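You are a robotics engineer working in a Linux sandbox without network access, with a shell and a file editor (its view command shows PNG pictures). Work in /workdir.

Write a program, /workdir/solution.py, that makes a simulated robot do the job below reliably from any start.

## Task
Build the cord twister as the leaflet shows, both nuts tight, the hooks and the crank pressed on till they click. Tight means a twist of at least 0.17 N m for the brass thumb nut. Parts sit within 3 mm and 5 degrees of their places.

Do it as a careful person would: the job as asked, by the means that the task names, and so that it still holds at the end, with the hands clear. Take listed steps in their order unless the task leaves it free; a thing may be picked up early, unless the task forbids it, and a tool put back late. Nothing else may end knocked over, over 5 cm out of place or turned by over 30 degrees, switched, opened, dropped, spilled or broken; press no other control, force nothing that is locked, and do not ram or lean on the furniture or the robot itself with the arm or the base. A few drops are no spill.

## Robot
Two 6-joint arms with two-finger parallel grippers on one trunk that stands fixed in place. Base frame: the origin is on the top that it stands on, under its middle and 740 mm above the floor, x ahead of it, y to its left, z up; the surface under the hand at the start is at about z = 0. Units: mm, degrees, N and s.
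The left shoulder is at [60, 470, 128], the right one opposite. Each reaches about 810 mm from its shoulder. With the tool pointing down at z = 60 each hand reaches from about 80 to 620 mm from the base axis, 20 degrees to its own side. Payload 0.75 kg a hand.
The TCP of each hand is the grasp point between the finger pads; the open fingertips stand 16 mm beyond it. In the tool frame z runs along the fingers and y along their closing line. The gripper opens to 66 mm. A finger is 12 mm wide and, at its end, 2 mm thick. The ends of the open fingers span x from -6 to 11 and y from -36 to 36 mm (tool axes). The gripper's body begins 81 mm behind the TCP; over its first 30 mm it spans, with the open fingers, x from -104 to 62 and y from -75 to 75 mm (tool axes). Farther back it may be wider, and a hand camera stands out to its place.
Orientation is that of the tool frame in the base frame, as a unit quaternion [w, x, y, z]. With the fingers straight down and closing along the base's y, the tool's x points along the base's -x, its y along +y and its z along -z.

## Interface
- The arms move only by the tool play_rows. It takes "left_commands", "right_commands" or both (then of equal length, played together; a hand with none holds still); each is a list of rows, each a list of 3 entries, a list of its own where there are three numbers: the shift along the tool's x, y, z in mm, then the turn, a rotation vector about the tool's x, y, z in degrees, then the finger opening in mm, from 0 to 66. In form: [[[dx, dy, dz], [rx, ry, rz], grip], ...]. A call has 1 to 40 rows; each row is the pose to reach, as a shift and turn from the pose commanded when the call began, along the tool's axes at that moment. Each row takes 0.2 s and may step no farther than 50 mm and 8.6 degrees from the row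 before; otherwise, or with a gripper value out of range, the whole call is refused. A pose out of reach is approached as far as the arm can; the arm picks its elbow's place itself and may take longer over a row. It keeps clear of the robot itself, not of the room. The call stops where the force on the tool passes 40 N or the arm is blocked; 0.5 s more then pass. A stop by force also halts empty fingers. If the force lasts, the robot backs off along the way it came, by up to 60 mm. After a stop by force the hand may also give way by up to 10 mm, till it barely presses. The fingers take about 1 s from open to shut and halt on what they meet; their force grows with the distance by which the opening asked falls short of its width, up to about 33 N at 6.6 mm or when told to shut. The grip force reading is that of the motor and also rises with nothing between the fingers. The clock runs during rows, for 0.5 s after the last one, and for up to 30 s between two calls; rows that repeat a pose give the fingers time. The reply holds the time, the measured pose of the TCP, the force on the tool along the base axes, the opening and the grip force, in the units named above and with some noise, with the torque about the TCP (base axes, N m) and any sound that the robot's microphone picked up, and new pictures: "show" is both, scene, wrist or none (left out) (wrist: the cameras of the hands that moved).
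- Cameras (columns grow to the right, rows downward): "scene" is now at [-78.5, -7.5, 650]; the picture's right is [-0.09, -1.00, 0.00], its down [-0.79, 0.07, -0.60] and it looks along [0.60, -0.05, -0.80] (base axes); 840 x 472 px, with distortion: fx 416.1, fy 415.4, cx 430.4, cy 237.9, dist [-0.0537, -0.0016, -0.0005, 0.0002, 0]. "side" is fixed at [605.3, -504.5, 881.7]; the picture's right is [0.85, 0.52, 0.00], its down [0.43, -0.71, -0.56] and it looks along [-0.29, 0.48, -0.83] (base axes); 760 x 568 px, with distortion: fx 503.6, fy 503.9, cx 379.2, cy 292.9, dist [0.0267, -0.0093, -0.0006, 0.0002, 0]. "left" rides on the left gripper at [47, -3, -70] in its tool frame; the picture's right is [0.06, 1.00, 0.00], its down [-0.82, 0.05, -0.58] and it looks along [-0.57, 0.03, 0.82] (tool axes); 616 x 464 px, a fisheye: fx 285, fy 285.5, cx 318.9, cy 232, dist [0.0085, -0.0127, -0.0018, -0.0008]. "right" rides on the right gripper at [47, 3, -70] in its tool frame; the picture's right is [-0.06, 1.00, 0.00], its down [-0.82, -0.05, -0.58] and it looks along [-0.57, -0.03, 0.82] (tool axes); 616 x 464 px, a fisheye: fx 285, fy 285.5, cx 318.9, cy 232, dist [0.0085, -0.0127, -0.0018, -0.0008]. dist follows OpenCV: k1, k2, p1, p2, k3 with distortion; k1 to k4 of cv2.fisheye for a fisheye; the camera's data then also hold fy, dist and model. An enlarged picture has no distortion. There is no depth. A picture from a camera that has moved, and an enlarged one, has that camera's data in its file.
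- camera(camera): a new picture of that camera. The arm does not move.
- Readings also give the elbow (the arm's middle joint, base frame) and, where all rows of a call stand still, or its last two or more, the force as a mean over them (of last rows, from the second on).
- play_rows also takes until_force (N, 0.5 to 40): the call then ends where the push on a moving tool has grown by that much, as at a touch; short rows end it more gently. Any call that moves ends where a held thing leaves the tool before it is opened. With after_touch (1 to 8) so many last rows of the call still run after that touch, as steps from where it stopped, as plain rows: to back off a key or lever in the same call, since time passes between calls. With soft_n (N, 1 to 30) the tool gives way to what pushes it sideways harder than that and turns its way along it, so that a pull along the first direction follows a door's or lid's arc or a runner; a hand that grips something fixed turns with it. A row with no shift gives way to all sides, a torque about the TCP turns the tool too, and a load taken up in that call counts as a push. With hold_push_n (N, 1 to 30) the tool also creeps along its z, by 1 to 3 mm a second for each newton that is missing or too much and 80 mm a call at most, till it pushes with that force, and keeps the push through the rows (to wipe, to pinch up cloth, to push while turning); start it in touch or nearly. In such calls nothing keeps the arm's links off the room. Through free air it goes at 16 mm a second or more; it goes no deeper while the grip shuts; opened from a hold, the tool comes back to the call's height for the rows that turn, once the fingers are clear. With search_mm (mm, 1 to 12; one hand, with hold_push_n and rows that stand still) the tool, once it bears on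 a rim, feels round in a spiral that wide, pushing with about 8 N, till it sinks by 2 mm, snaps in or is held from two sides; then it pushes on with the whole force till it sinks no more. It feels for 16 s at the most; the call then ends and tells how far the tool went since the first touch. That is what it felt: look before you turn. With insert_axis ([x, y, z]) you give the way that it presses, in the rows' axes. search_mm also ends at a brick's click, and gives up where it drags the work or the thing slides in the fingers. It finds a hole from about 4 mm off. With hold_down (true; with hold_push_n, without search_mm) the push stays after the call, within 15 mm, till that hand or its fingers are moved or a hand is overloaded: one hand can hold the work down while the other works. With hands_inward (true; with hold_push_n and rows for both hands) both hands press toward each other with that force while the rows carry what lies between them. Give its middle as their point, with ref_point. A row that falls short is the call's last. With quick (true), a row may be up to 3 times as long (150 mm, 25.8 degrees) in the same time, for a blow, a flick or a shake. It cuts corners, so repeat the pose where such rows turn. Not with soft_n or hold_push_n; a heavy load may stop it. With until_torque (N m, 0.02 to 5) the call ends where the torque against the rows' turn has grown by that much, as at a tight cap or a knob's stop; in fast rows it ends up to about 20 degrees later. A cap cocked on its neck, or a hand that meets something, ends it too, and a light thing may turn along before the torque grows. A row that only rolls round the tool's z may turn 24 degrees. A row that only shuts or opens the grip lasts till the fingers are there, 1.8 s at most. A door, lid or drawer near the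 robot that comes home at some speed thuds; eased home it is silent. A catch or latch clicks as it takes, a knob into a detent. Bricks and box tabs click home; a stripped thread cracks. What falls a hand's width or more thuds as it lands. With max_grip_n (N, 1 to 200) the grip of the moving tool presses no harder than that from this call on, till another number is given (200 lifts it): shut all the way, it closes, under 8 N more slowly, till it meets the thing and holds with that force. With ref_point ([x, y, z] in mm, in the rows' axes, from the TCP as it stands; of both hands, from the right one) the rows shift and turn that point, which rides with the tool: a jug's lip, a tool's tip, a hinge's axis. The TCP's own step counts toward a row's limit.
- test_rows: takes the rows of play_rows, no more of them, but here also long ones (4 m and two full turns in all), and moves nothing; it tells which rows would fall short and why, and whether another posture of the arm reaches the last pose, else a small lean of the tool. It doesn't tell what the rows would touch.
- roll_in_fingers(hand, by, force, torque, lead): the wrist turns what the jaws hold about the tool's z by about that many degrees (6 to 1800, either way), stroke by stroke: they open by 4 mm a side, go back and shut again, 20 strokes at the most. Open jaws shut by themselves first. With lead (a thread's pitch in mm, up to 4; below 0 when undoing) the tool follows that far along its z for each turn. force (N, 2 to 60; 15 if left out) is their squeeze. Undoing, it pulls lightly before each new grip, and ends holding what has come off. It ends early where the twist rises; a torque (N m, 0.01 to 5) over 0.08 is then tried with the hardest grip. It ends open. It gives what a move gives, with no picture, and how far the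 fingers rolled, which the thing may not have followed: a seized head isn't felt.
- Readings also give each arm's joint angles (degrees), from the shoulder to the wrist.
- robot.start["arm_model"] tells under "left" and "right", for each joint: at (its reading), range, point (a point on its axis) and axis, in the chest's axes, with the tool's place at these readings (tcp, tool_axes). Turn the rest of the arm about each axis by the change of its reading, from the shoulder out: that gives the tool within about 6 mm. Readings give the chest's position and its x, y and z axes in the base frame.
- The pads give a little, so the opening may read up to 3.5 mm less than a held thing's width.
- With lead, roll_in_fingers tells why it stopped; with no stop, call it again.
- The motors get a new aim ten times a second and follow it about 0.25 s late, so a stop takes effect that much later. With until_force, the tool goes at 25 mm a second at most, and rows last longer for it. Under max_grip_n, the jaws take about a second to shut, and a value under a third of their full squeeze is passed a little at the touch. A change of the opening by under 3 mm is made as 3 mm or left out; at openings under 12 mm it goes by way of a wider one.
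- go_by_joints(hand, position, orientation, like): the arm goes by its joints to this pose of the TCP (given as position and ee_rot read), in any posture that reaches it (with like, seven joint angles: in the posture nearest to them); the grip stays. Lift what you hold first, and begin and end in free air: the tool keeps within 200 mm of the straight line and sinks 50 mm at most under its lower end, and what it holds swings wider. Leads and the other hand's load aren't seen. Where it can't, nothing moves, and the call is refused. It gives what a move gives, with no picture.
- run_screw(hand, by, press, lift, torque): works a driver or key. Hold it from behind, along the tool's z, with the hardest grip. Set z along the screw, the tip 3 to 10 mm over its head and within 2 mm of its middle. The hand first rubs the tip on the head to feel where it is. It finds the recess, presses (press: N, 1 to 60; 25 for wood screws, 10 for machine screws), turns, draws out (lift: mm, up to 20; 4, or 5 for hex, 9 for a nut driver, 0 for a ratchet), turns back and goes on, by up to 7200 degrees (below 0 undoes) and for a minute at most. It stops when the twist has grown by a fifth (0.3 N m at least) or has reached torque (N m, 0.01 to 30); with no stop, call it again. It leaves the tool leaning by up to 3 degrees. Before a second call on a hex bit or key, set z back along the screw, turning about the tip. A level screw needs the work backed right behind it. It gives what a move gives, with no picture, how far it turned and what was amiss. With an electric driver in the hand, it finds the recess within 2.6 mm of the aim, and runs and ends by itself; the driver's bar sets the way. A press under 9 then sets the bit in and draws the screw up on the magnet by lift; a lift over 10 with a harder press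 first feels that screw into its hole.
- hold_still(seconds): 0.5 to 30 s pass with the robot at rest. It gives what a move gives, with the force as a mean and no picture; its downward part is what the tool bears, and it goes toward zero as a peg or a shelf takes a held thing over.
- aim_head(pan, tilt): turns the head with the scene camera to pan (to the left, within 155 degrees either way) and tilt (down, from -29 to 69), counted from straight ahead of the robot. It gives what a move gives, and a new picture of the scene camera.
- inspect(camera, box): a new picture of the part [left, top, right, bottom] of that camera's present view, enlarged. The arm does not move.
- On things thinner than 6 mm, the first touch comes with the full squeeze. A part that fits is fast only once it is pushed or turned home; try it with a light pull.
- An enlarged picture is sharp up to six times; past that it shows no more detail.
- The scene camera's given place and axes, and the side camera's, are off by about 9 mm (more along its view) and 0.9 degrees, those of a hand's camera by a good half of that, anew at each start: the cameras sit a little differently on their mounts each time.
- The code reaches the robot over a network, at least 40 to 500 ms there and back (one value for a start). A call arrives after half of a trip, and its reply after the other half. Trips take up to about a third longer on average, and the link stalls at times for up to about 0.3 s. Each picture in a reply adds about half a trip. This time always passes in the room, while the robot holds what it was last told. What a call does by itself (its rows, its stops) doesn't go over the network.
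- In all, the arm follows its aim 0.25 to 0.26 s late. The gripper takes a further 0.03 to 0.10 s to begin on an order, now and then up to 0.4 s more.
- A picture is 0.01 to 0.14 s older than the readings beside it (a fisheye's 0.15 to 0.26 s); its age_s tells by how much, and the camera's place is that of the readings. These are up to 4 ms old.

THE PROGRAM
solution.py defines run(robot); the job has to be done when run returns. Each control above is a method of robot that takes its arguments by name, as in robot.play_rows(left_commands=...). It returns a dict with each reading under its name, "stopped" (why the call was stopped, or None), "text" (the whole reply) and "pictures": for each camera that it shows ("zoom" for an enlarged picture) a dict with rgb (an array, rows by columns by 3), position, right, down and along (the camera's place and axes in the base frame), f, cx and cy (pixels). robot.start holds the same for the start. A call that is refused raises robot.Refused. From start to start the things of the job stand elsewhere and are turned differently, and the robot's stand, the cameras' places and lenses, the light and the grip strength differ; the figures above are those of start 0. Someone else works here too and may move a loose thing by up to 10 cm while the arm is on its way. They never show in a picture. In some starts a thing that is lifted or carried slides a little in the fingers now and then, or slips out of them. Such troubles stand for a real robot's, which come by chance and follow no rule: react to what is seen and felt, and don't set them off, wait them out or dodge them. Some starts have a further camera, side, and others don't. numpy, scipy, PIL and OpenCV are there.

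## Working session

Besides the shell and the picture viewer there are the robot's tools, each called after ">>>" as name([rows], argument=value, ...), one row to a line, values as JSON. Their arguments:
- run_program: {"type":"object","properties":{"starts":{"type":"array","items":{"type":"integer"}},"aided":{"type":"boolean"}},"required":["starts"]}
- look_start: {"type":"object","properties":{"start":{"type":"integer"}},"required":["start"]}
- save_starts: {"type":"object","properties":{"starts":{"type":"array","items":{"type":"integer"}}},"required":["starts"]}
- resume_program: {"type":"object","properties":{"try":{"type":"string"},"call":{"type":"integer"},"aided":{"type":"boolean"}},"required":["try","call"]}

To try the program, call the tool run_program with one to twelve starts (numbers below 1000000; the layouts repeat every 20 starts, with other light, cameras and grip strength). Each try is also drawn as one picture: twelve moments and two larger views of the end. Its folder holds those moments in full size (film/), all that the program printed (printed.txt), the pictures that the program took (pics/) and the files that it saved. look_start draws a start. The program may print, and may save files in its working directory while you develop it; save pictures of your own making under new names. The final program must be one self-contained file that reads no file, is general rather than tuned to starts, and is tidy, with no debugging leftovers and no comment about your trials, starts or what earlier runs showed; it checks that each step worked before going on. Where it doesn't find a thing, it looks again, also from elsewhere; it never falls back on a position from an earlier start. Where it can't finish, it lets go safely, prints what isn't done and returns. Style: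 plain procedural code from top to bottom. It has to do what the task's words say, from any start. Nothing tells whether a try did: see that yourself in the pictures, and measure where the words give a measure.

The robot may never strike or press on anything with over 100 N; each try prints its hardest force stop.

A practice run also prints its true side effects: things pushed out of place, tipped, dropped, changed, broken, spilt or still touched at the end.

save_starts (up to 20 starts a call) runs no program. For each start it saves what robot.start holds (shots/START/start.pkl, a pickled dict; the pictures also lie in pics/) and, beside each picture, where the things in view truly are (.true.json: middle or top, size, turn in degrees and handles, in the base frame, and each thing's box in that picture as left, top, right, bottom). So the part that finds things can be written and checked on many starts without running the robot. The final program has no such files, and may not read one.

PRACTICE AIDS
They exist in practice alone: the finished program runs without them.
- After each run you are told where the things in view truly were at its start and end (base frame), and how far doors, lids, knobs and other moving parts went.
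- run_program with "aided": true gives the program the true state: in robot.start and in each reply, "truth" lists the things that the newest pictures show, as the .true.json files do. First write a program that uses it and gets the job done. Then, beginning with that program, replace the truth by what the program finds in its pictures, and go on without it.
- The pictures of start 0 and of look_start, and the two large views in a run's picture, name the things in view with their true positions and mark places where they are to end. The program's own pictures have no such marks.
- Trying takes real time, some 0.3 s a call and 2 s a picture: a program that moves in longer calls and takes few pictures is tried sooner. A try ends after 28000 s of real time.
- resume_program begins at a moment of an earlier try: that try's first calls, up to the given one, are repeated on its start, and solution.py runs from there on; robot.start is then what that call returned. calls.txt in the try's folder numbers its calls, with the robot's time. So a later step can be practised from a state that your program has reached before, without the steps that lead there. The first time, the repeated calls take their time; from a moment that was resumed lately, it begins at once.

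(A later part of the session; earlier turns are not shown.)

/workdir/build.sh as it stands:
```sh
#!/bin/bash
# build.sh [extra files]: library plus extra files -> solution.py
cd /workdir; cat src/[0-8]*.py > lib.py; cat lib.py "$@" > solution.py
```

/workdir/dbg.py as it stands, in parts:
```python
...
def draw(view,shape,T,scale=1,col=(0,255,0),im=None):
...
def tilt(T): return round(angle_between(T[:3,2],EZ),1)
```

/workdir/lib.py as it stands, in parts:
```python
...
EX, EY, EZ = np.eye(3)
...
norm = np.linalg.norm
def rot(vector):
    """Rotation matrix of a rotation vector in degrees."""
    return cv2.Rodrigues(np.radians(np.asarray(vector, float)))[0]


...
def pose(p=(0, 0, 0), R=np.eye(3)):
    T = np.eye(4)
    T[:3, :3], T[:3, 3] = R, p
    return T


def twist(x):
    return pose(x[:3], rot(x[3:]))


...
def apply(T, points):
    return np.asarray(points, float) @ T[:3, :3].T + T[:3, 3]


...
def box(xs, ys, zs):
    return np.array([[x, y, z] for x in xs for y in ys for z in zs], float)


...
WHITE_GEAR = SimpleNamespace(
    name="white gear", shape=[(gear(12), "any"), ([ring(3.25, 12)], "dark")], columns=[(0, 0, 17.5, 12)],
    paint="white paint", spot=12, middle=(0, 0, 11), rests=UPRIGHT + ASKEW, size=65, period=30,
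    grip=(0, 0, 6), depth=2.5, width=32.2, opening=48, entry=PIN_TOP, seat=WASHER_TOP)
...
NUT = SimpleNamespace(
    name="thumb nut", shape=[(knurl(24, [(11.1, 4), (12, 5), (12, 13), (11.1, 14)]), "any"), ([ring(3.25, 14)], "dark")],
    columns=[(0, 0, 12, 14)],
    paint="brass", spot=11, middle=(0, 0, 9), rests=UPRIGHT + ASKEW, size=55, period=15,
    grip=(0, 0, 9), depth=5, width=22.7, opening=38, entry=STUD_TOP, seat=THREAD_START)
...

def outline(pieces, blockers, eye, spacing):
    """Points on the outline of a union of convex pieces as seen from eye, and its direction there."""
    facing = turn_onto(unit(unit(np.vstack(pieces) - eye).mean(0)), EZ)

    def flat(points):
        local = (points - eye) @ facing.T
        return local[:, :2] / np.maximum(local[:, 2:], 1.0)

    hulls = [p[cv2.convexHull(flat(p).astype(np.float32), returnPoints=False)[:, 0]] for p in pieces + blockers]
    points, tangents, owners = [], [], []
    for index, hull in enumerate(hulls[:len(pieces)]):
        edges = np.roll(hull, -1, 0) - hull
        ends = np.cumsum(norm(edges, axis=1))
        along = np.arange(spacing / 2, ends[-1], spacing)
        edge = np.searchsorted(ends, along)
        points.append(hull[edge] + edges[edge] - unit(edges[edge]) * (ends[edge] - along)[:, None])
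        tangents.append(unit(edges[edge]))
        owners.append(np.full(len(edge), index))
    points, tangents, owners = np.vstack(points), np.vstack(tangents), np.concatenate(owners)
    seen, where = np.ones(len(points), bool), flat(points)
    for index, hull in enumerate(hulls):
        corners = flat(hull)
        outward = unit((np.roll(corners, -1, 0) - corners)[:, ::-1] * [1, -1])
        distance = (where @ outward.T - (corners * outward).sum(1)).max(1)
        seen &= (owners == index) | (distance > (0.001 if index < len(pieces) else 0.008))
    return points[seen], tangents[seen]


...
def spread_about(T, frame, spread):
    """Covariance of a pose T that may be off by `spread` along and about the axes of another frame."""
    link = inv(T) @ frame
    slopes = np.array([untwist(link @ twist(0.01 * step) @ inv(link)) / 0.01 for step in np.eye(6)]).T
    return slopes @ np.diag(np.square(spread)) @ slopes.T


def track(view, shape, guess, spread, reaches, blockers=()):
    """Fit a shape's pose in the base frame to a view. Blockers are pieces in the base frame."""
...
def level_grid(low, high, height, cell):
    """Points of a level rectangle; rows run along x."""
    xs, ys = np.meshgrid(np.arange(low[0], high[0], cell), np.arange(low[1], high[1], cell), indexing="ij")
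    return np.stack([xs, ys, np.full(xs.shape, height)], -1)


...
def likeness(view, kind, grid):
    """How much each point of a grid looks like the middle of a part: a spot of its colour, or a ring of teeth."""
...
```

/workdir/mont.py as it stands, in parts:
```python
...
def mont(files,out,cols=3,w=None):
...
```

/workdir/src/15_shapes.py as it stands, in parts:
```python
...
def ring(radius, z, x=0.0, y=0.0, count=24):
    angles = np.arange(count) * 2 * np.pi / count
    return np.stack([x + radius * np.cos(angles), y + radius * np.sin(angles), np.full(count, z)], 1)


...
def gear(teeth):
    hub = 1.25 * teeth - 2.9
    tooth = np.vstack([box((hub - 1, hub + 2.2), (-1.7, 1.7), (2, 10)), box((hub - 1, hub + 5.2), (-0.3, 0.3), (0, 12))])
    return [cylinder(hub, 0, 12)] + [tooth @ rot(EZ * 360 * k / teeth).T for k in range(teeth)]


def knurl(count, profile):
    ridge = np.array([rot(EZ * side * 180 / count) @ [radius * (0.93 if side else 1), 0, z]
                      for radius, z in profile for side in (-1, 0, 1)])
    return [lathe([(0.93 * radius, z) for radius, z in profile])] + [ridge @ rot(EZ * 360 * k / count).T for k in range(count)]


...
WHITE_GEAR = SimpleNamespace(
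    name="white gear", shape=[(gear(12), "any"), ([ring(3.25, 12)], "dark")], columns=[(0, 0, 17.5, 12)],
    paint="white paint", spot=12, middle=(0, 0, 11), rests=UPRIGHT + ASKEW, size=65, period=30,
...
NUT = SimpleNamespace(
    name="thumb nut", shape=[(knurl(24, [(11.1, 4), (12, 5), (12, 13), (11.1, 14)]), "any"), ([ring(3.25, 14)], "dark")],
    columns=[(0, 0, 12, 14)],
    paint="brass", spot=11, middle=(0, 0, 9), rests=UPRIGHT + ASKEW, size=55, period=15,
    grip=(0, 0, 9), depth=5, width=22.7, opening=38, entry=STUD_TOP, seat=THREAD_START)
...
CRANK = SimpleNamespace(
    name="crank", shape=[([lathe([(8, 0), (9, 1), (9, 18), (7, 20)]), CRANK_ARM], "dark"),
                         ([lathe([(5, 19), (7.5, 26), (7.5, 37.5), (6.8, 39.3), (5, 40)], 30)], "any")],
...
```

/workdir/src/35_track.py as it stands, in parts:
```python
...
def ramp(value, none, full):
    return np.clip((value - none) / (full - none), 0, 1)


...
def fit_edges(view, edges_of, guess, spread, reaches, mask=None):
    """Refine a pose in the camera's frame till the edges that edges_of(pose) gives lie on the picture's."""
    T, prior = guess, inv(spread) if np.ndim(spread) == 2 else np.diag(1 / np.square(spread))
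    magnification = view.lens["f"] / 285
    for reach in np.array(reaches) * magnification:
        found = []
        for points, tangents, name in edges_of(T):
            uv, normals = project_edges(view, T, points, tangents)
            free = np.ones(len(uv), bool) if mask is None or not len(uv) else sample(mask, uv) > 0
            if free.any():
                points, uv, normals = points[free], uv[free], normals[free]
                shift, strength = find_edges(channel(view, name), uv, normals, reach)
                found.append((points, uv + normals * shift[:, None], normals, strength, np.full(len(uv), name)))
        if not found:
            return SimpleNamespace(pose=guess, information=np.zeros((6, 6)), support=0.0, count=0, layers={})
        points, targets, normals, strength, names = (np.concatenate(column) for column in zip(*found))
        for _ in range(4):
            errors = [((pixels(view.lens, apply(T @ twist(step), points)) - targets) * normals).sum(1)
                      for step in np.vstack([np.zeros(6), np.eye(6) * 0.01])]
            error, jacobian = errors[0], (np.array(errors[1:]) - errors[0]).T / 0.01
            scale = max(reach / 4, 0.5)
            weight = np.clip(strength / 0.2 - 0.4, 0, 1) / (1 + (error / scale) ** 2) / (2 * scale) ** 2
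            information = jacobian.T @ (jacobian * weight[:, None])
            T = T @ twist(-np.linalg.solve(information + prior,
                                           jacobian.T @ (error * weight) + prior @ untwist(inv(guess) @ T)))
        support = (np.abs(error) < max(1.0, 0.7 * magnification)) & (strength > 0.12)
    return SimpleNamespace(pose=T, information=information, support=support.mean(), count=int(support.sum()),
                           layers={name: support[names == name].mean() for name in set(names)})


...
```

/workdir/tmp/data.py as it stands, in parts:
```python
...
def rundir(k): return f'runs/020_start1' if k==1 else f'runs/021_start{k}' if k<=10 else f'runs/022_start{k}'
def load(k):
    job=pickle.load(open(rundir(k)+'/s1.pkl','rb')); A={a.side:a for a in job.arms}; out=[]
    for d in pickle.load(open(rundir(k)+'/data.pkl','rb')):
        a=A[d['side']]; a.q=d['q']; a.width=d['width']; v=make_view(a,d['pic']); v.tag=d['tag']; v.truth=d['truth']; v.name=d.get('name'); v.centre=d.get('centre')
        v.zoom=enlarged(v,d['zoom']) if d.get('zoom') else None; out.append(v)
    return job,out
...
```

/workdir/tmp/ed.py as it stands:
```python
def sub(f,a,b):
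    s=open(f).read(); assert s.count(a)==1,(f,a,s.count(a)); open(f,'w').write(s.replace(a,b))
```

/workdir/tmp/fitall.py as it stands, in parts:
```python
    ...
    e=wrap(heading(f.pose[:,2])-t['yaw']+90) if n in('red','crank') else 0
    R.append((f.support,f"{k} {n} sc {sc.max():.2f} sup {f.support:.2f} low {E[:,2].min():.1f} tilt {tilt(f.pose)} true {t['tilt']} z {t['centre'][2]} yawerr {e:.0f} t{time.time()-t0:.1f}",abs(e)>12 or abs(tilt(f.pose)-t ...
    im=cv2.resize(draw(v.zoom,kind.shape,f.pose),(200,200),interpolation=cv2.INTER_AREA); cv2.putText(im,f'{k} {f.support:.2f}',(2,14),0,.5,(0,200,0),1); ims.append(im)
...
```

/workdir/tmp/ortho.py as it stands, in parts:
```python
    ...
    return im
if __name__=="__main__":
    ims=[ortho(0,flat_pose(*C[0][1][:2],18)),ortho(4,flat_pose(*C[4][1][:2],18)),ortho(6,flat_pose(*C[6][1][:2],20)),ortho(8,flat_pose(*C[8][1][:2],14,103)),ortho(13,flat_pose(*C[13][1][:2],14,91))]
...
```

View /workdir/tmp/m.png

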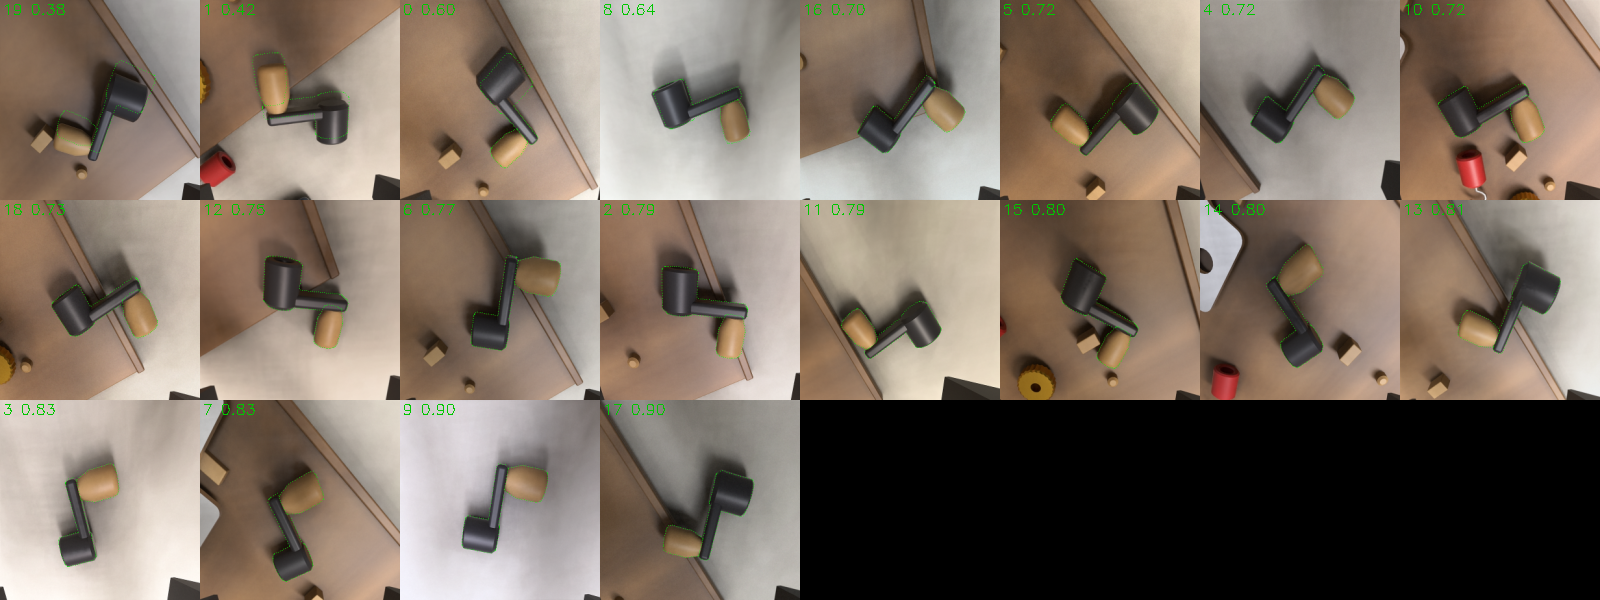

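```bash
cd /workdir && cat > src/45_find.py <<'E'


# ---------------------------------------------------------------- finding parts

def extent(kind, T):
    return apply(T, np.vstack([piece for pieces, _ in kind.shape for piece in pieces]))


def best_fit(view, kind, starts, spread, blockers=()):
    """The best fit of a part from several guesses, and from nudges of the best; spread is in its own axes."""
    def fit(T, reaches):
        return track(view, kind.shape, T, spread_about(T, T @ pose(kind.middle), spread), reaches, blockers)

    nudges = [pose(kind.middle) @ twist(way * step) @ pose(-np.array(kind.middle))
              for step in np.diag([4, 4, 4, 12, 12, min(kind.period / 3, 8)]) for way in (1, -1) if step.any()]
    best = max((fit(T, (7, 5, 3, 2, 1.5, 1)) for T in starts), key=lambda f: f.support)
    for _ in range(3):
        rival = max((fit(best.pose @ nudge, (4, 3, 2, 1.5, 1, 1)) for nudge in nudges), key=lambda f: f.support)
        if rival.support < best.support + 0.02:
            break
        best = rival
    return best


def fit_resting(view, kind, point):
    return best_fit(view, kind, [pose(point, R) @ pose(-np.array(kind.middle)) for R in kind.rests], (3, 3, 3, 12, 12, 12))
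E
./build.sh dev/log.py dev/t11.py; ./py tmp/fitall.py crank;  sed -i 's/CRANK_ARM\], "dark")/CRANK_ARM], "any")/' src/15_shapes.py; ./build.sh dev/log.py dev/t11.py; ./py tmp/fitall.py crank; ./py tmp/fitall.py white orange "black gear" nut
```

```text
[0.49 0.71 0.79 0.85]
3 crank sc 0.83 sup 0.49 low -3.5 tilt 96.6 true 89 z 8.0 yawerr -0 t1.2
4 crank sc 0.76 sup 0.73 low -0.8 tilt 86.3 true 89 z 8.0 yawerr 1 t1.3
10 crank sc 0.84 sup 0.72 low 4.7 tilt 88.0 true 89 z 14.0 yawerr 2 t1.3
16 crank sc 0.71 sup 0.70 low 5.5 tilt 88.1 true 89 z 16.0 yawerr -1 t1.3
18 crank sc 0.68 sup 0.73 low 3.5 tilt 88.5 true 90 z 16.0 yawerr 1 t1.3
19 crank sc 0.68 sup 0.71 low 6.4 tilt 88.2 true 89 z 14.0 yawerr 0 t1.6
[0.43 0.62 0.87 0.95]
1 crank sc 0.79 sup 0.62 low -17.7 tilt 72.4 true 90 z 11.0 yawerr -1 t1.6
5 crank sc 0.84 sup 0.72 low 6.5 tilt 89.5 true 89 z 14.0 yawerr 2 t1.6
8 crank sc 0.79 sup 0.70 low -1.7 tilt 78.1 true 89 z 8.0 yawerr -1 t1.2
17 crank sc 0.72 sup 0.61 low -8.7 tilt 82.7 true 90 z 13.0 yawerr 1 t1.5
18 crank sc 0.68 sup 0.83 low 3.9 tilt 88.3 true 90 z 16.0 yawerr 0 t1.3
19 crank sc 0.68 sup 0.43 low 2.5 tilt 86.8 true 89 z 14.0 yawerr -118 t1.3
[0.54 0.85 0.93 0.98]
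0 nut sc 0.97 sup 0.91 low -3.1 tilt 19.4 true 0 z 13.0 yawerr 0 t1.3
0 nut sc 0.96 sup 0.92 low -2.4 tilt 18.1 true 0 z 13.0 yawerr 0 t0.9
1 nut sc 0.95 sup 0.80 low 3.2 tilt 9.0 true 0 z 13.0 yawerr 0 t1.0
1 nut sc 0.95 sup 0.93 low -3.1 tilt 11.1 true 0 z 13.0 yawerr 0 t0.6
2 white sc 1.23 sup 0.80 low 2.0 tilt 13.9 true 0 z 12.0 yawerr 0 t0.8
2 nut sc 0.94 sup 0.92 low -5.5 tilt 14.7 true 0 z 13.0 yawerr 0 t0.6
3 white sc 1.15 sup 0.83 low 4.3 tilt 0.7 true 0 z 6.0 yawerr 0 t0.5
3 nut sc 0.94 sup 0.91 low -3.5 tilt 18.3 true 0 z 13.0 yawerr 0 t1.0
4 nut sc 0.96 sup 0.89 low 2.0 tilt 13.2 true 0 z 13.0 yawerr 0 t0.6
4 nut sc 0.92 sup 0.98 low 0.0 tilt 8.7 true 0 z 7.0 yawerr 0 t0.9
5 white sc 1.27 sup 0.87 low 2.0 tilt 10.8 true 0 z 12.0 yawerr 0 t0.5
5 nut sc 0.95 sup 0.87 low -1.2 tilt 18.0 true 0 z 13.0 yawerr 0 t1.3
6 white sc 1.23 sup 0.88 low 3.8 tilt 11.7 true 0 z 12.0 yawerr 0 t0.5
6 nut sc 0.96 sup 0.94 low -4.5 tilt 11.5 true 0 z 13.0 yawerr 0 t1.3
7 white sc 1.30 sup 0.89 low 2.1 tilt 11.0 true 0 z 12.0 yawerr 0 t0.5
7 white sc 1.12 sup 0.79 low -0.5 tilt 15.0 true 16 z 10.0 yawerr 0 t0.5
7 nut sc 0.95 sup 0.90 low 1.9 tilt 15.6 true 0 z 13.0 yawerr 0 t1.0
7 nut sc 0.96 sup 0.96 low -3.8 tilt 20.7 true 0 z 13.0 yawerr 0 t1.0
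8 nut sc 0.96 sup 0.93 low 8.8 tilt 7.5 true 0 z 13.0 yawerr 0 t1.0
9 white sc 1.19 sup 0.88 low 3.7 tilt 7.0 true 0 z 12.0 yawerr 0 t0.5
9 nut sc 0.93 sup 0.84 low 3.0 tilt 14.7 true 0 z 13.0 yawerr 0 t0.6
10 nut sc 0.93 sup 0.96 low -0.3 tilt 11.5 true 0 z 7.0 yawerr 0 t1.4
10 nut sc 0.97 sup 0.92 low -4.4 tilt 12.6 true 0 z 13.0 yawerr 0 t0.6
11 white sc 1.16 sup 0.81 low -0.1 tilt 11.6 true 13 z 10.0 yawerr 0 t0.5
11 nut sc 0.85 sup 0.92 low -3.3 tilt 28.6 true 0 z 13.0 yawerr 0 t0.6
11 nut sc 0.94 sup 0.91 low -6.6 tilt 16.6 true 0 z 13.0 yawerr 0 t1.0
12 white sc 1.21 sup 0.83 low 3.2 tilt 8.7 true 0 z 12.0 yawerr 0 t0.5
12 nut sc 0.93 sup 0.90 low 2.8 tilt 11.0 true 0 z 7.0 yawerr 0 t0.6
12 nut sc 0.96 sup 0.94 low -3.4 tilt 13.4 true 0 z 13.0 yawerr 0 t1.0
13 orange sc 0.69 sup 0.54 low -4.4 tilt 29.2 true 13 z 20.0 yawerr 0 t0.5
13 nut sc 0.95 sup 0.92 low -4.3 tilt 13.4 true 0 z 13.0 yawerr 0 t1.0
14 nut sc 0.94 sup 0.87 low -2.9 tilt 17.2 true 0 z 13.0 yawerr 0 t1.0
15 nut sc 0.95 sup 0.93 low -5.1 tilt 15.1 true 0 z 13.0 yawerr 0 t1.0
16 white sc 1.21 sup 0.85 low 0.9 tilt 11.9 true 0 z 12.0 yawerr 0 t0.5
16 nut sc 0.95 sup 0.92 low -3.5 tilt 15.5 true 0 z 13.0 yawerr 0 t1.0
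17 nut sc 0.96 sup 0.87 low 3.5 tilt 13.0 true 0 z 13.0 yawerr 0 t0.6
18 white sc 1.31 sup 0.86 low 4.2 tilt 11.4 true 0 z 12.0 yawerr 0 t0.5
18 nut sc 0.70 sup 0.99 low -8.6 tilt 8.2 true 0 z 7.0 yawerr 0 t1.0
18 nut sc 0.93 sup 0.93 low -6.6 tilt 15.2 true 0 z 13.0 yawerr 0 t1.0
```

View /workdir/tmp/m.png

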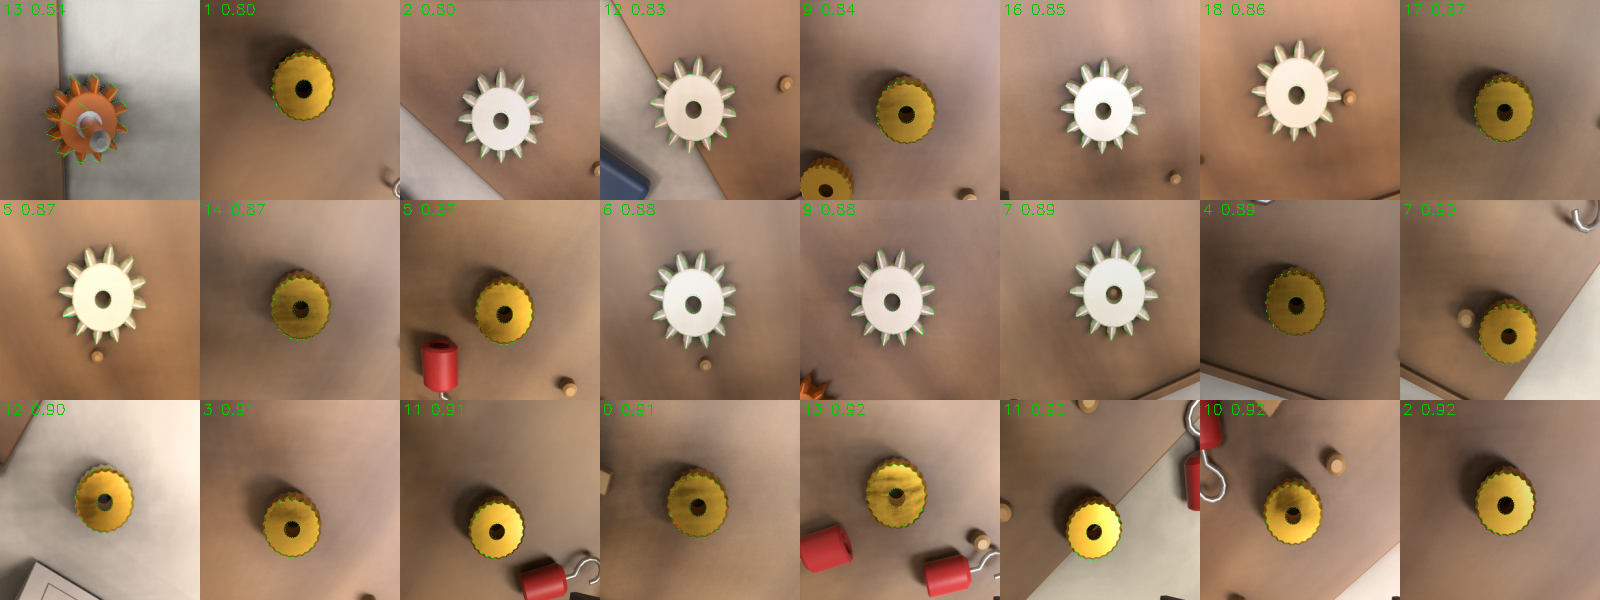

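```bash
cd /workdir && cat > tmp/b.py <<'E'
from tmp.data import *
ims=[]
for k,n,i in ((2,'white',0),(7,'white',1),(3,'white',0),(11,'white',0),(0,'nut',0),(2,'nut',1),(12,'nut',0),(11,'nut',0)):
  job,V=load(k); v=[v for v in V if v.zoom is not None and n in v.name][i]
  t=min((t for t in v.truth if t['name']==v.name),key=lambda t:norm(np.array(t['centre'])-v.centre)); print(t['centre'],t['tilt'])
  d=pickle.load(open(rundir(k)+'/data.pkl','rb')); z=[x for x in d if x.get('name') and n in x['name']][i]['zoom']['rgb'][...,::-1]
  ims.append(z[90:530,90:530])
mont(ims,'tmp/m.png',4)
E
./py tmp/b.py
```

```text
[433.0, 313.0, 12.0] 0
[265.0, 148.0, 10.0] 16
[470.0, 403.0, 6.0] 0
[387.0, 244.0, 10.0] 13
[410.0, -314.0, 13.0] 0
[354.0, -149.0, 11.0] 47
[490.0, -135.0, 7.0] 0
[393.0, -98.0, 13.0] 0
```

View /workdir/tmp/m.png

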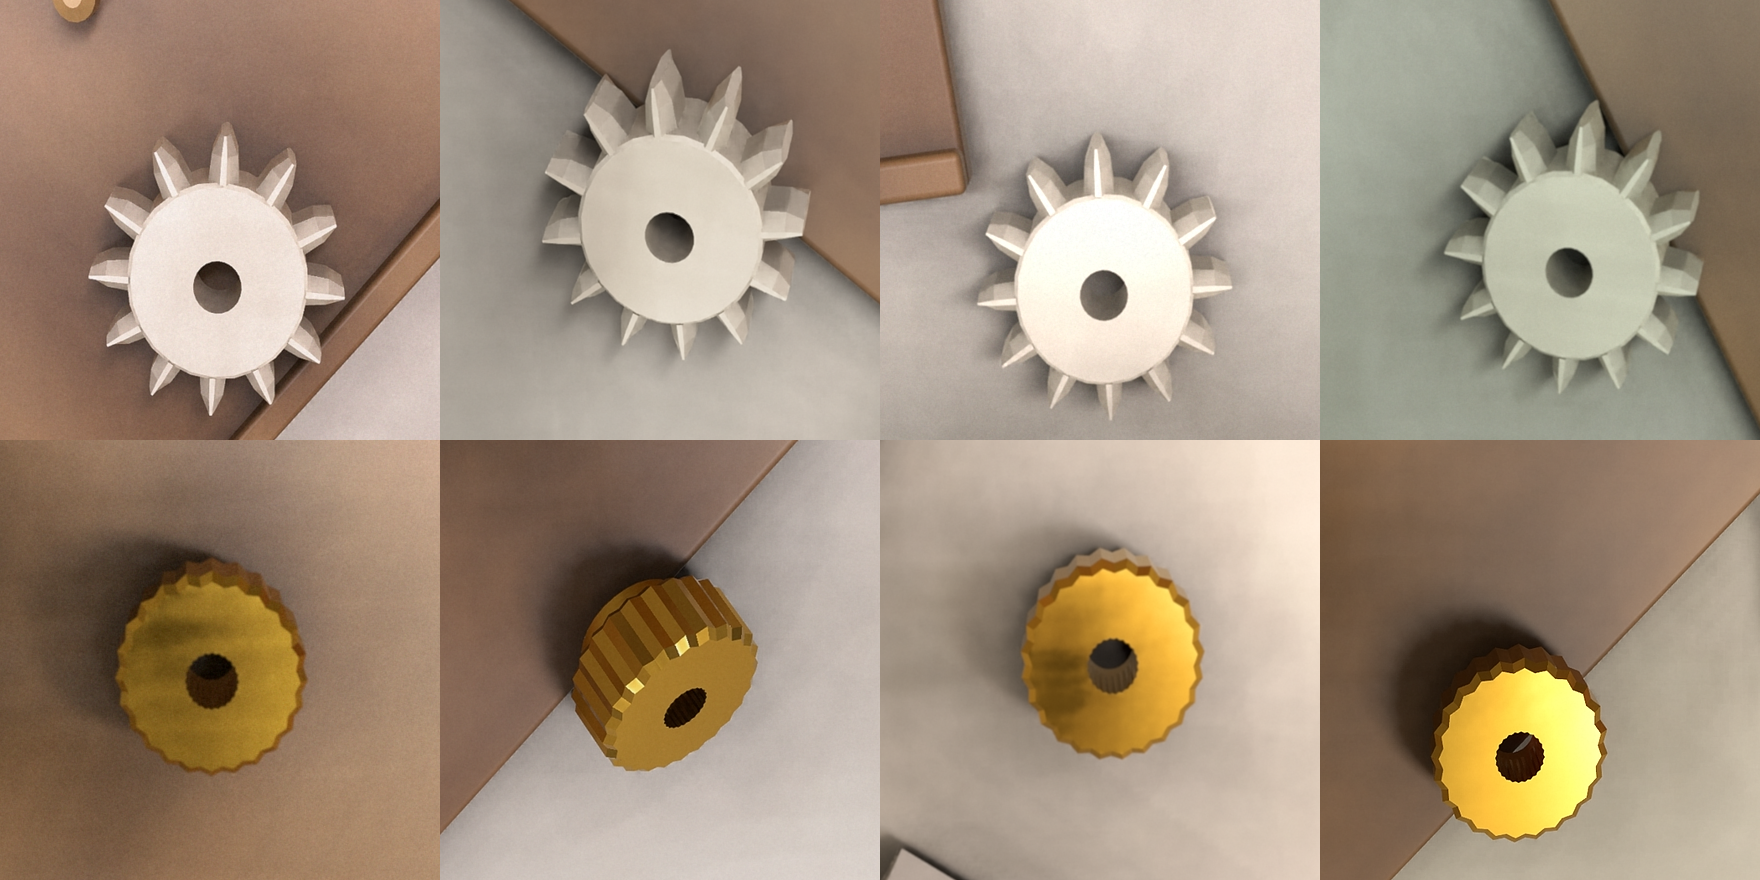

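```bash
cd /workdir && python3 - <<'E'
exec(open('tmp/ed.py').read())
f='src/15_shapes.py'
sub(f,'''shape=[(gear(12), "any"), ([ring(3.25, 12)], "dark")], columns=[(0, 0, 17.5, 12)],''','''shape=[(gear(12), "any"), ([ring(11.8, 12)], "light"), ([ring(3.25, 12)], "dark")],
    columns=[(0, 0, 17.5, 12)],''')
sub(f,'''    name="thumb nut", shape=[(knurl(24, [(11.1, 4), (12, 5), (12, 13), (11.1, 14)]), "any"), ([ring(3.25, 14)], "dark")],
''','''    name="thumb nut",
    shape=[(knurl(24, [(11.1, 4), (12, 5), (12, 13), (11.1, 14)]), "any"), (knurl(24, [(11.1, 14)]), "any"), ([ring(3.25, 14)], "dark")],
''')
sub(f,'CRANK_ARM], "any")','CRANK_ARM], "dark")')
f='src/35_track.py'
sub(f,'''            "bed": ''','''            "light": lambda: view.rgb[..., 1] / 0.2,
            "bed": ''')
sub(f,'support=0.0, count=0, layers={})','support=0.0, count=0, score=0.0, layers={})')
sub(f,'''count=int(support.sum()),
                           layers''','''count=int(support.sum()),
                           score=(support * ramp(strength, 0, 0.35) - 0.3).sum(),
                           layers''')
f='src/45_find.py'
s=open(f).read().replace('key=lambda f: f.support','key=lambda f: f.score').replace('rival.support < best.support + 0.02','rival.score < best.score + 1'); open(f,'w').write(s)
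E
./build.sh dev/log.py dev/t11.py; sed -i "s/abs(e)>12 or/abs(e)>12 or n=='white' and t['tilt']==0 and abs(E[:,2].min()+6-t['centre'][2])>2.5 or n=='nut' and t['tilt']==0 and abs(E[:,2].min()+3-t['centre'][2])>2.5 or/" tmp/fitall.py; ./py tmp/fitall.py crank;  ./py tmp/fitall.py white nut
```

```text
[0.31 0.7  0.78 0.85]
4 crank sc 0.76 sup 0.74 low -0.5 tilt 87.6 true 89 z 8.0 yawerr 1 t1.8
8 crank sc 0.79 sup 0.65 low -6.9 tilt 76.3 true 89 z 8.0 yawerr -0 t1.6
10 crank sc 0.84 sup 0.73 low 4.7 tilt 87.7 true 89 z 14.0 yawerr 2 t1.5
16 crank sc 0.71 sup 0.70 low 5.5 tilt 88.1 true 89 z 16.0 yawerr -1 t1.3
18 crank sc 0.68 sup 0.73 low 3.5 tilt 88.5 true 90 z 16.0 yawerr 1 t1.3
19 crank sc 0.68 sup 0.31 low 3.5 tilt 86.4 true 89 z 14.0 yawerr -116 t1.4
[0.74 0.78 0.84 0.92]
0 nut sc 0.97 sup 0.84 low 6.9 tilt 11.6 true 0 z 13.0 yawerr 0 t1.1
1 white sc 1.25 sup 0.74 low 4.1 tilt 11.8 true 0 z 12.0 yawerr 0 t0.5
2 white sc 1.23 sup 0.83 low 5.7 tilt 10.3 true 0 z 12.0 yawerr 0 t0.8
2 white sc 1.23 sup 0.79 low 3.5 tilt 11.9 true 0 z 12.0 yawerr 0 t0.5
3 white sc 1.15 sup 0.82 low 5.1 tilt 2.4 true 0 z 6.0 yawerr 0 t1.4
3 white sc 1.24 sup 0.85 low 9.5 tilt 2.7 true 0 z 12.0 yawerr 0 t1.0
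4 white sc 1.17 sup 0.80 low 4.9 tilt 9.5 true 0 z 12.0 yawerr 0 t0.5
4 white sc 1.27 sup 0.81 low 4.3 tilt 11.0 true 0 z 12.0 yawerr 0 t0.5
4 nut sc 0.92 sup 0.88 low 1.5 tilt 16.8 true 0 z 7.0 yawerr 0 t1.0
5 white sc 1.27 sup 0.80 low 2.9 tilt 10.2 true 0 z 12.0 yawerr 0 t0.5
5 nut sc 0.99 sup 0.75 low 7.4 tilt 0.7 true 0 z 7.0 yawerr 0 t1.7
6 white sc 1.23 sup 0.81 low 5.0 tilt 10.9 true 0 z 12.0 yawerr 0 t0.5
6 white sc 1.24 sup 0.83 low 5.6 tilt 9.7 true 0 z 12.0 yawerr 0 t0.9
7 white sc 1.30 sup 0.83 low 3.5 tilt 8.0 true 0 z 12.0 yawerr 0 t0.5
8 nut sc 0.95 sup 0.74 low 14.1 tilt 1.3 true 0 z 13.0 yawerr 0 t2.7
8 nut sc 0.96 sup 0.86 low 10.8 tilt 8.7 true 0 z 13.0 yawerr 0 t1.8
9 white sc 1.19 sup 0.82 low 4.6 tilt 7.6 true 0 z 12.0 yawerr 0 t0.5
9 white sc 1.24 sup 0.82 low 5.6 tilt 9.1 true 0 z 12.0 yawerr 0 t0.9
9 nut sc 0.93 sup 0.84 low 12.6 tilt 0.8 true 0 z 13.0 yawerr 0 t2.4
10 white sc 1.20 sup 0.81 low 5.5 tilt 11.7 true 0 z 12.0 yawerr 0 t0.9
10 nut sc 0.93 sup 0.86 low 2.1 tilt 16.4 true 0 z 7.0 yawerr 0 t1.0
12 white sc 1.21 sup 0.82 low 5.3 tilt 9.2 true 0 z 12.0 yawerr 0 t0.9
12 nut sc 0.93 sup 0.84 low 6.6 tilt 9.5 true 0 z 7.0 yawerr 0 t1.7
13 white sc 1.26 sup 0.78 low 3.5 tilt 11.0 true 0 z 12.0 yawerr 0 t0.5
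14 white sc 1.23 sup 0.80 low 4.9 tilt 10.2 true 0 z 12.0 yawerr 0 t0.6
14 white sc 1.24 sup 0.77 low 3.7 tilt 12.3 true 0 z 12.0 yawerr 0 t0.6
15 white sc 1.28 sup 0.81 low 4.2 tilt 11.5 true 0 z 12.0 yawerr 0 t0.6
15 white sc 1.10 sup 0.77 low 4.3 tilt 11.3 true 0 z 12.0 yawerr 0 t1.3
15 nut sc 0.97 sup 0.75 low 5.3 tilt 0.4 true 0 z 7.0 yawerr 0 t1.8
16 white sc 1.21 sup 0.84 low 3.0 tilt 11.8 true 0 z 12.0 yawerr 0 t0.9
18 white sc 1.29 sup 0.82 low 5.3 tilt 9.0 true 0 z 12.0 yawerr 0 t0.6
18 white sc 1.31 sup 0.79 low 6.9 tilt 7.8 true 0 z 12.0 yawerr 0 t0.9
19 white sc 1.19 sup 0.75 low 3.1 tilt 12.3 true 0 z 12.0 yawerr 0 t0.6
19 nut sc 0.93 sup 0.75 low 7.1 tilt 1.8 true 0 z 7.0 yawerr 0 t1.0
```

View /workdir/tmp/m.png

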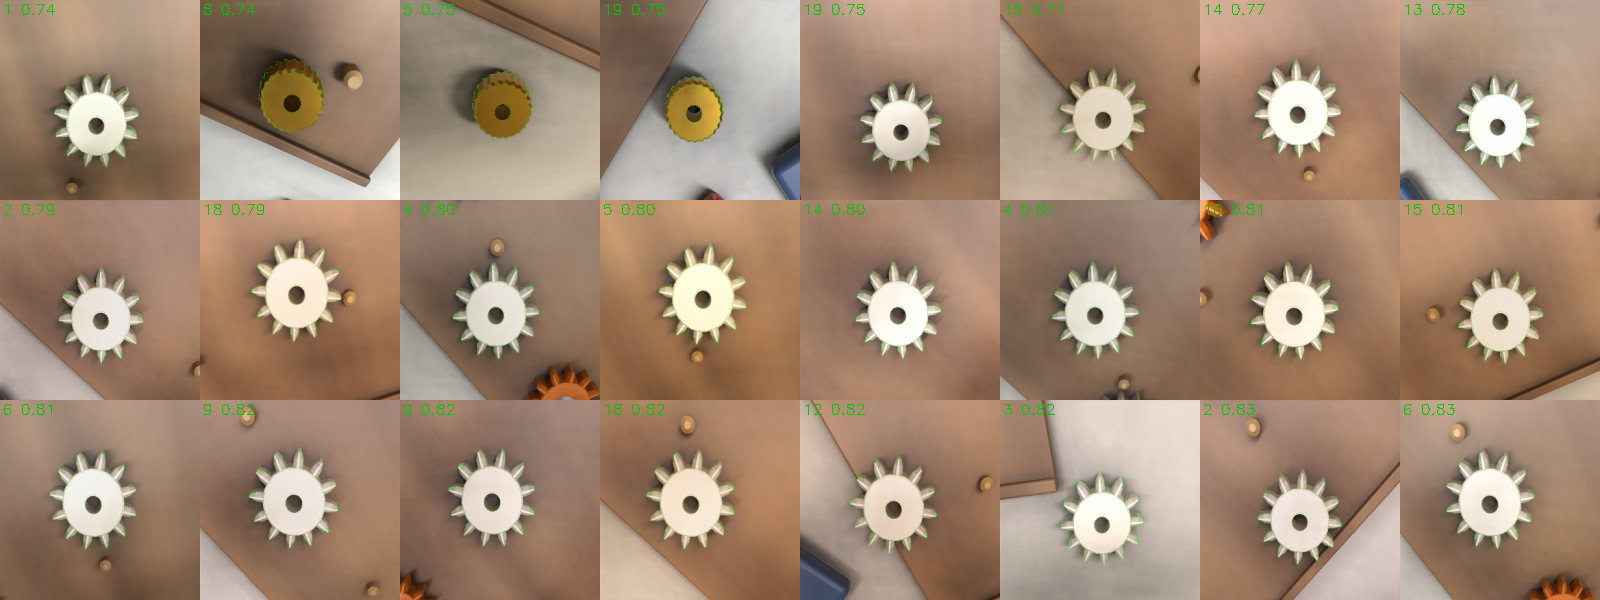

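```bash
cd /workdir && cat > tmp/b.py <<'E'
from tmp.data import *
import time,sys,copy
D=[]
for k in range(20):
  job,V=load(k)
  for v in V:
    if v.zoom is None or not('white' in v.name or 'nut' in v.name): continue
    kind=NUT if 'nut' in v.name else WHITE_GEAR
    t=min((t for t in v.truth if t['name']==v.name),key=lambda t:norm(np.array(t['centre'])-v.centre))
    c=np.array(t['centre'][:2]); g=level_grid(c-40,c+40,13,1.); sc=likeness(v,kind,g); sc[norm(g[...,:2]-c,axis=2)>24]=-1
    D.append((kind,v.zoom,g[np.unravel_index(sc.argmax(),sc.shape)],t,k))
def test(kind,shape,label,show=0):
  K=copy.copy(kind); K.shape=shape; E=[]; ims=[]
  for kk,z,p,t,k in D:
    if kk is not kind: continue
    f=fit_resting(z,K,p); E.append((tilt(f.pose)-t['tilt'],apply(f.pose,(0,0,6 if kind is WHITE_GEAR else 7))[2]-t['centre'][2],f.support)); 
    ims.append(draw(z,shape,f.pose)[40:270,40:270]); cv2.putText(ims[-1],f'{k} {E[-1][0]:.0f} {E[-1][1]:.1f}',(2,14),0,.5,(0,0,255),1)
  E=np.array(E); print(label,'tilt err',np.percentile(abs(E[:,0]),[50,90,100]),'z',np.percentile(E[:,1],[0,10,50,90,100]),'sup',np.percentile(E[:,2],[0,50]))
  if show: mont([ims[i] for i in np.argsort(-abs(E[:,0]))[:14]],'tmp/m.png',7)
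if __name__=='__main__':
  bore=([ring(3.25,12)],'dark')
  def top(R,w,r1): return ([ring(R,12,count=36)]+[box((10,r1),(-w,w),(12,))@rot(EZ*30*k).T for k in range(12)],'light')
  test(WHITE_GEAR,[top(11.8,.35,16.8),bore],'top')
  test(WHITE_GEAR,[(gear(12),'any'),top(11.8,.35,16.8),bore],'top+sil',1)
  test(WHITE_GEAR,[(gear(12),'light'),top(11.8,.35,16.8),bore],'top+sil light')
  test(WHITE_GEAR,[(gear(12),'light'),bore],'sil light')
  test(NUT,NUT.shape[1:],'nut top')
  test(NUT,NUT.shape,'nut all')
E
./py tmp/b.py
```

```text
top tilt err [0.3 0.7 0.9] z [1.39 3.25 4.59 6.29 8.11] sup [0.88 0.98]
top+sil tilt err [1.5  8.13 9.3 ] z [-0.37  1.32  2.8   4.4   7.68] sup [0.82 0.89]
top+sil light tilt err [1.6  8.12 9.4 ] z [-0.8   1.14  2.73  4.49  7.38] sup [0.8  0.88]
sil light tilt err [ 1.35 10.   11.2 ] z [-2.66 -0.69  0.5   2.11  4.73] sup [0.79 0.87]
nut top tilt err [ 0.95 19.92 27.  ] z [-0.75  0.29  1.37  6.92 12.34] sup [0.78 0.95]
nut all tilt err [ 0.5   8.78 16.8 ] z [-0.99  0.22  0.97  2.86  4.42] sup [0.74 0.89]
```

View /workdir/tmp/m.png

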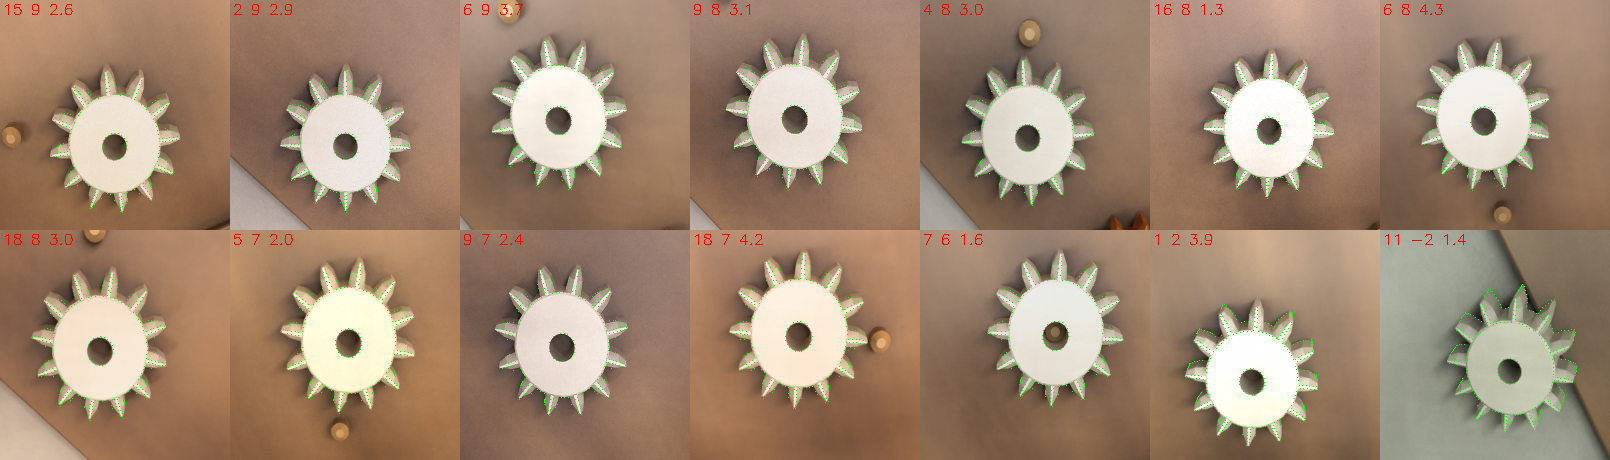

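```bash
cd /workdir && python3 - <<'E'
exec(open('tmp/ed.py').read())
sub('src/35_track.py','(0.001 if index < len(pieces) else 0.008)','(0.001 if index < len(pieces) else MARGIN[0])')
sub('src/35_track.py','def outline(','MARGIN=[.008]\ndef outline(')
E
./build.sh dev/log.py dev/t11.py; cat > tmp/c.py <<'E'
from tmp.b import *
import lib
sil=(knurl(24, [(11.1, 4), (12, 5), (12, 13), (11.1, 14)]), "any"); top=(knurl(24, [(11.1, 14)]), "any"); mid=(knurl(24, [(12, 13)]), "any"); bore=([ring(3.25, 14)], "dark")
test(NUT,[sil,top,bore],'base',1)
test(NUT,[sil,(top[0],'light'),bore],'light')
lib.MARGIN[0]=.003
test(NUT,[sil,top,bore],'m3')
test(NUT,[sil,mid,top,bore],'m3 mid')
test(NUT,[sil,mid,(top[0],'light'),bore],'m3 mid light')
E
./py tmp/c.py
```

```text
base tilt err [ 0.5   8.78 16.8 ] z [-0.99  0.22  0.97  2.86  4.42] sup [0.74 0.89]
light tilt err [0.45 4.31 9.  ] z [-1.06 -0.29  0.87  2.39  5.53] sup [0.5  0.89]
m3 tilt err [ 9.55 12.6  15.7 ] z [-3.97 -3.43 -1.3   1.46  2.75] sup [0.73 0.84]
m3 mid tilt err [0.3 0.8 1.7] z [-0.19  0.68  1.39  2.46  3.65] sup [0.78 0.84]
m3 mid light tilt err [0.3  0.71 1.1 ] z [-0.27  0.66  1.32  2.26  3.23] sup [0.62 0.85]
```

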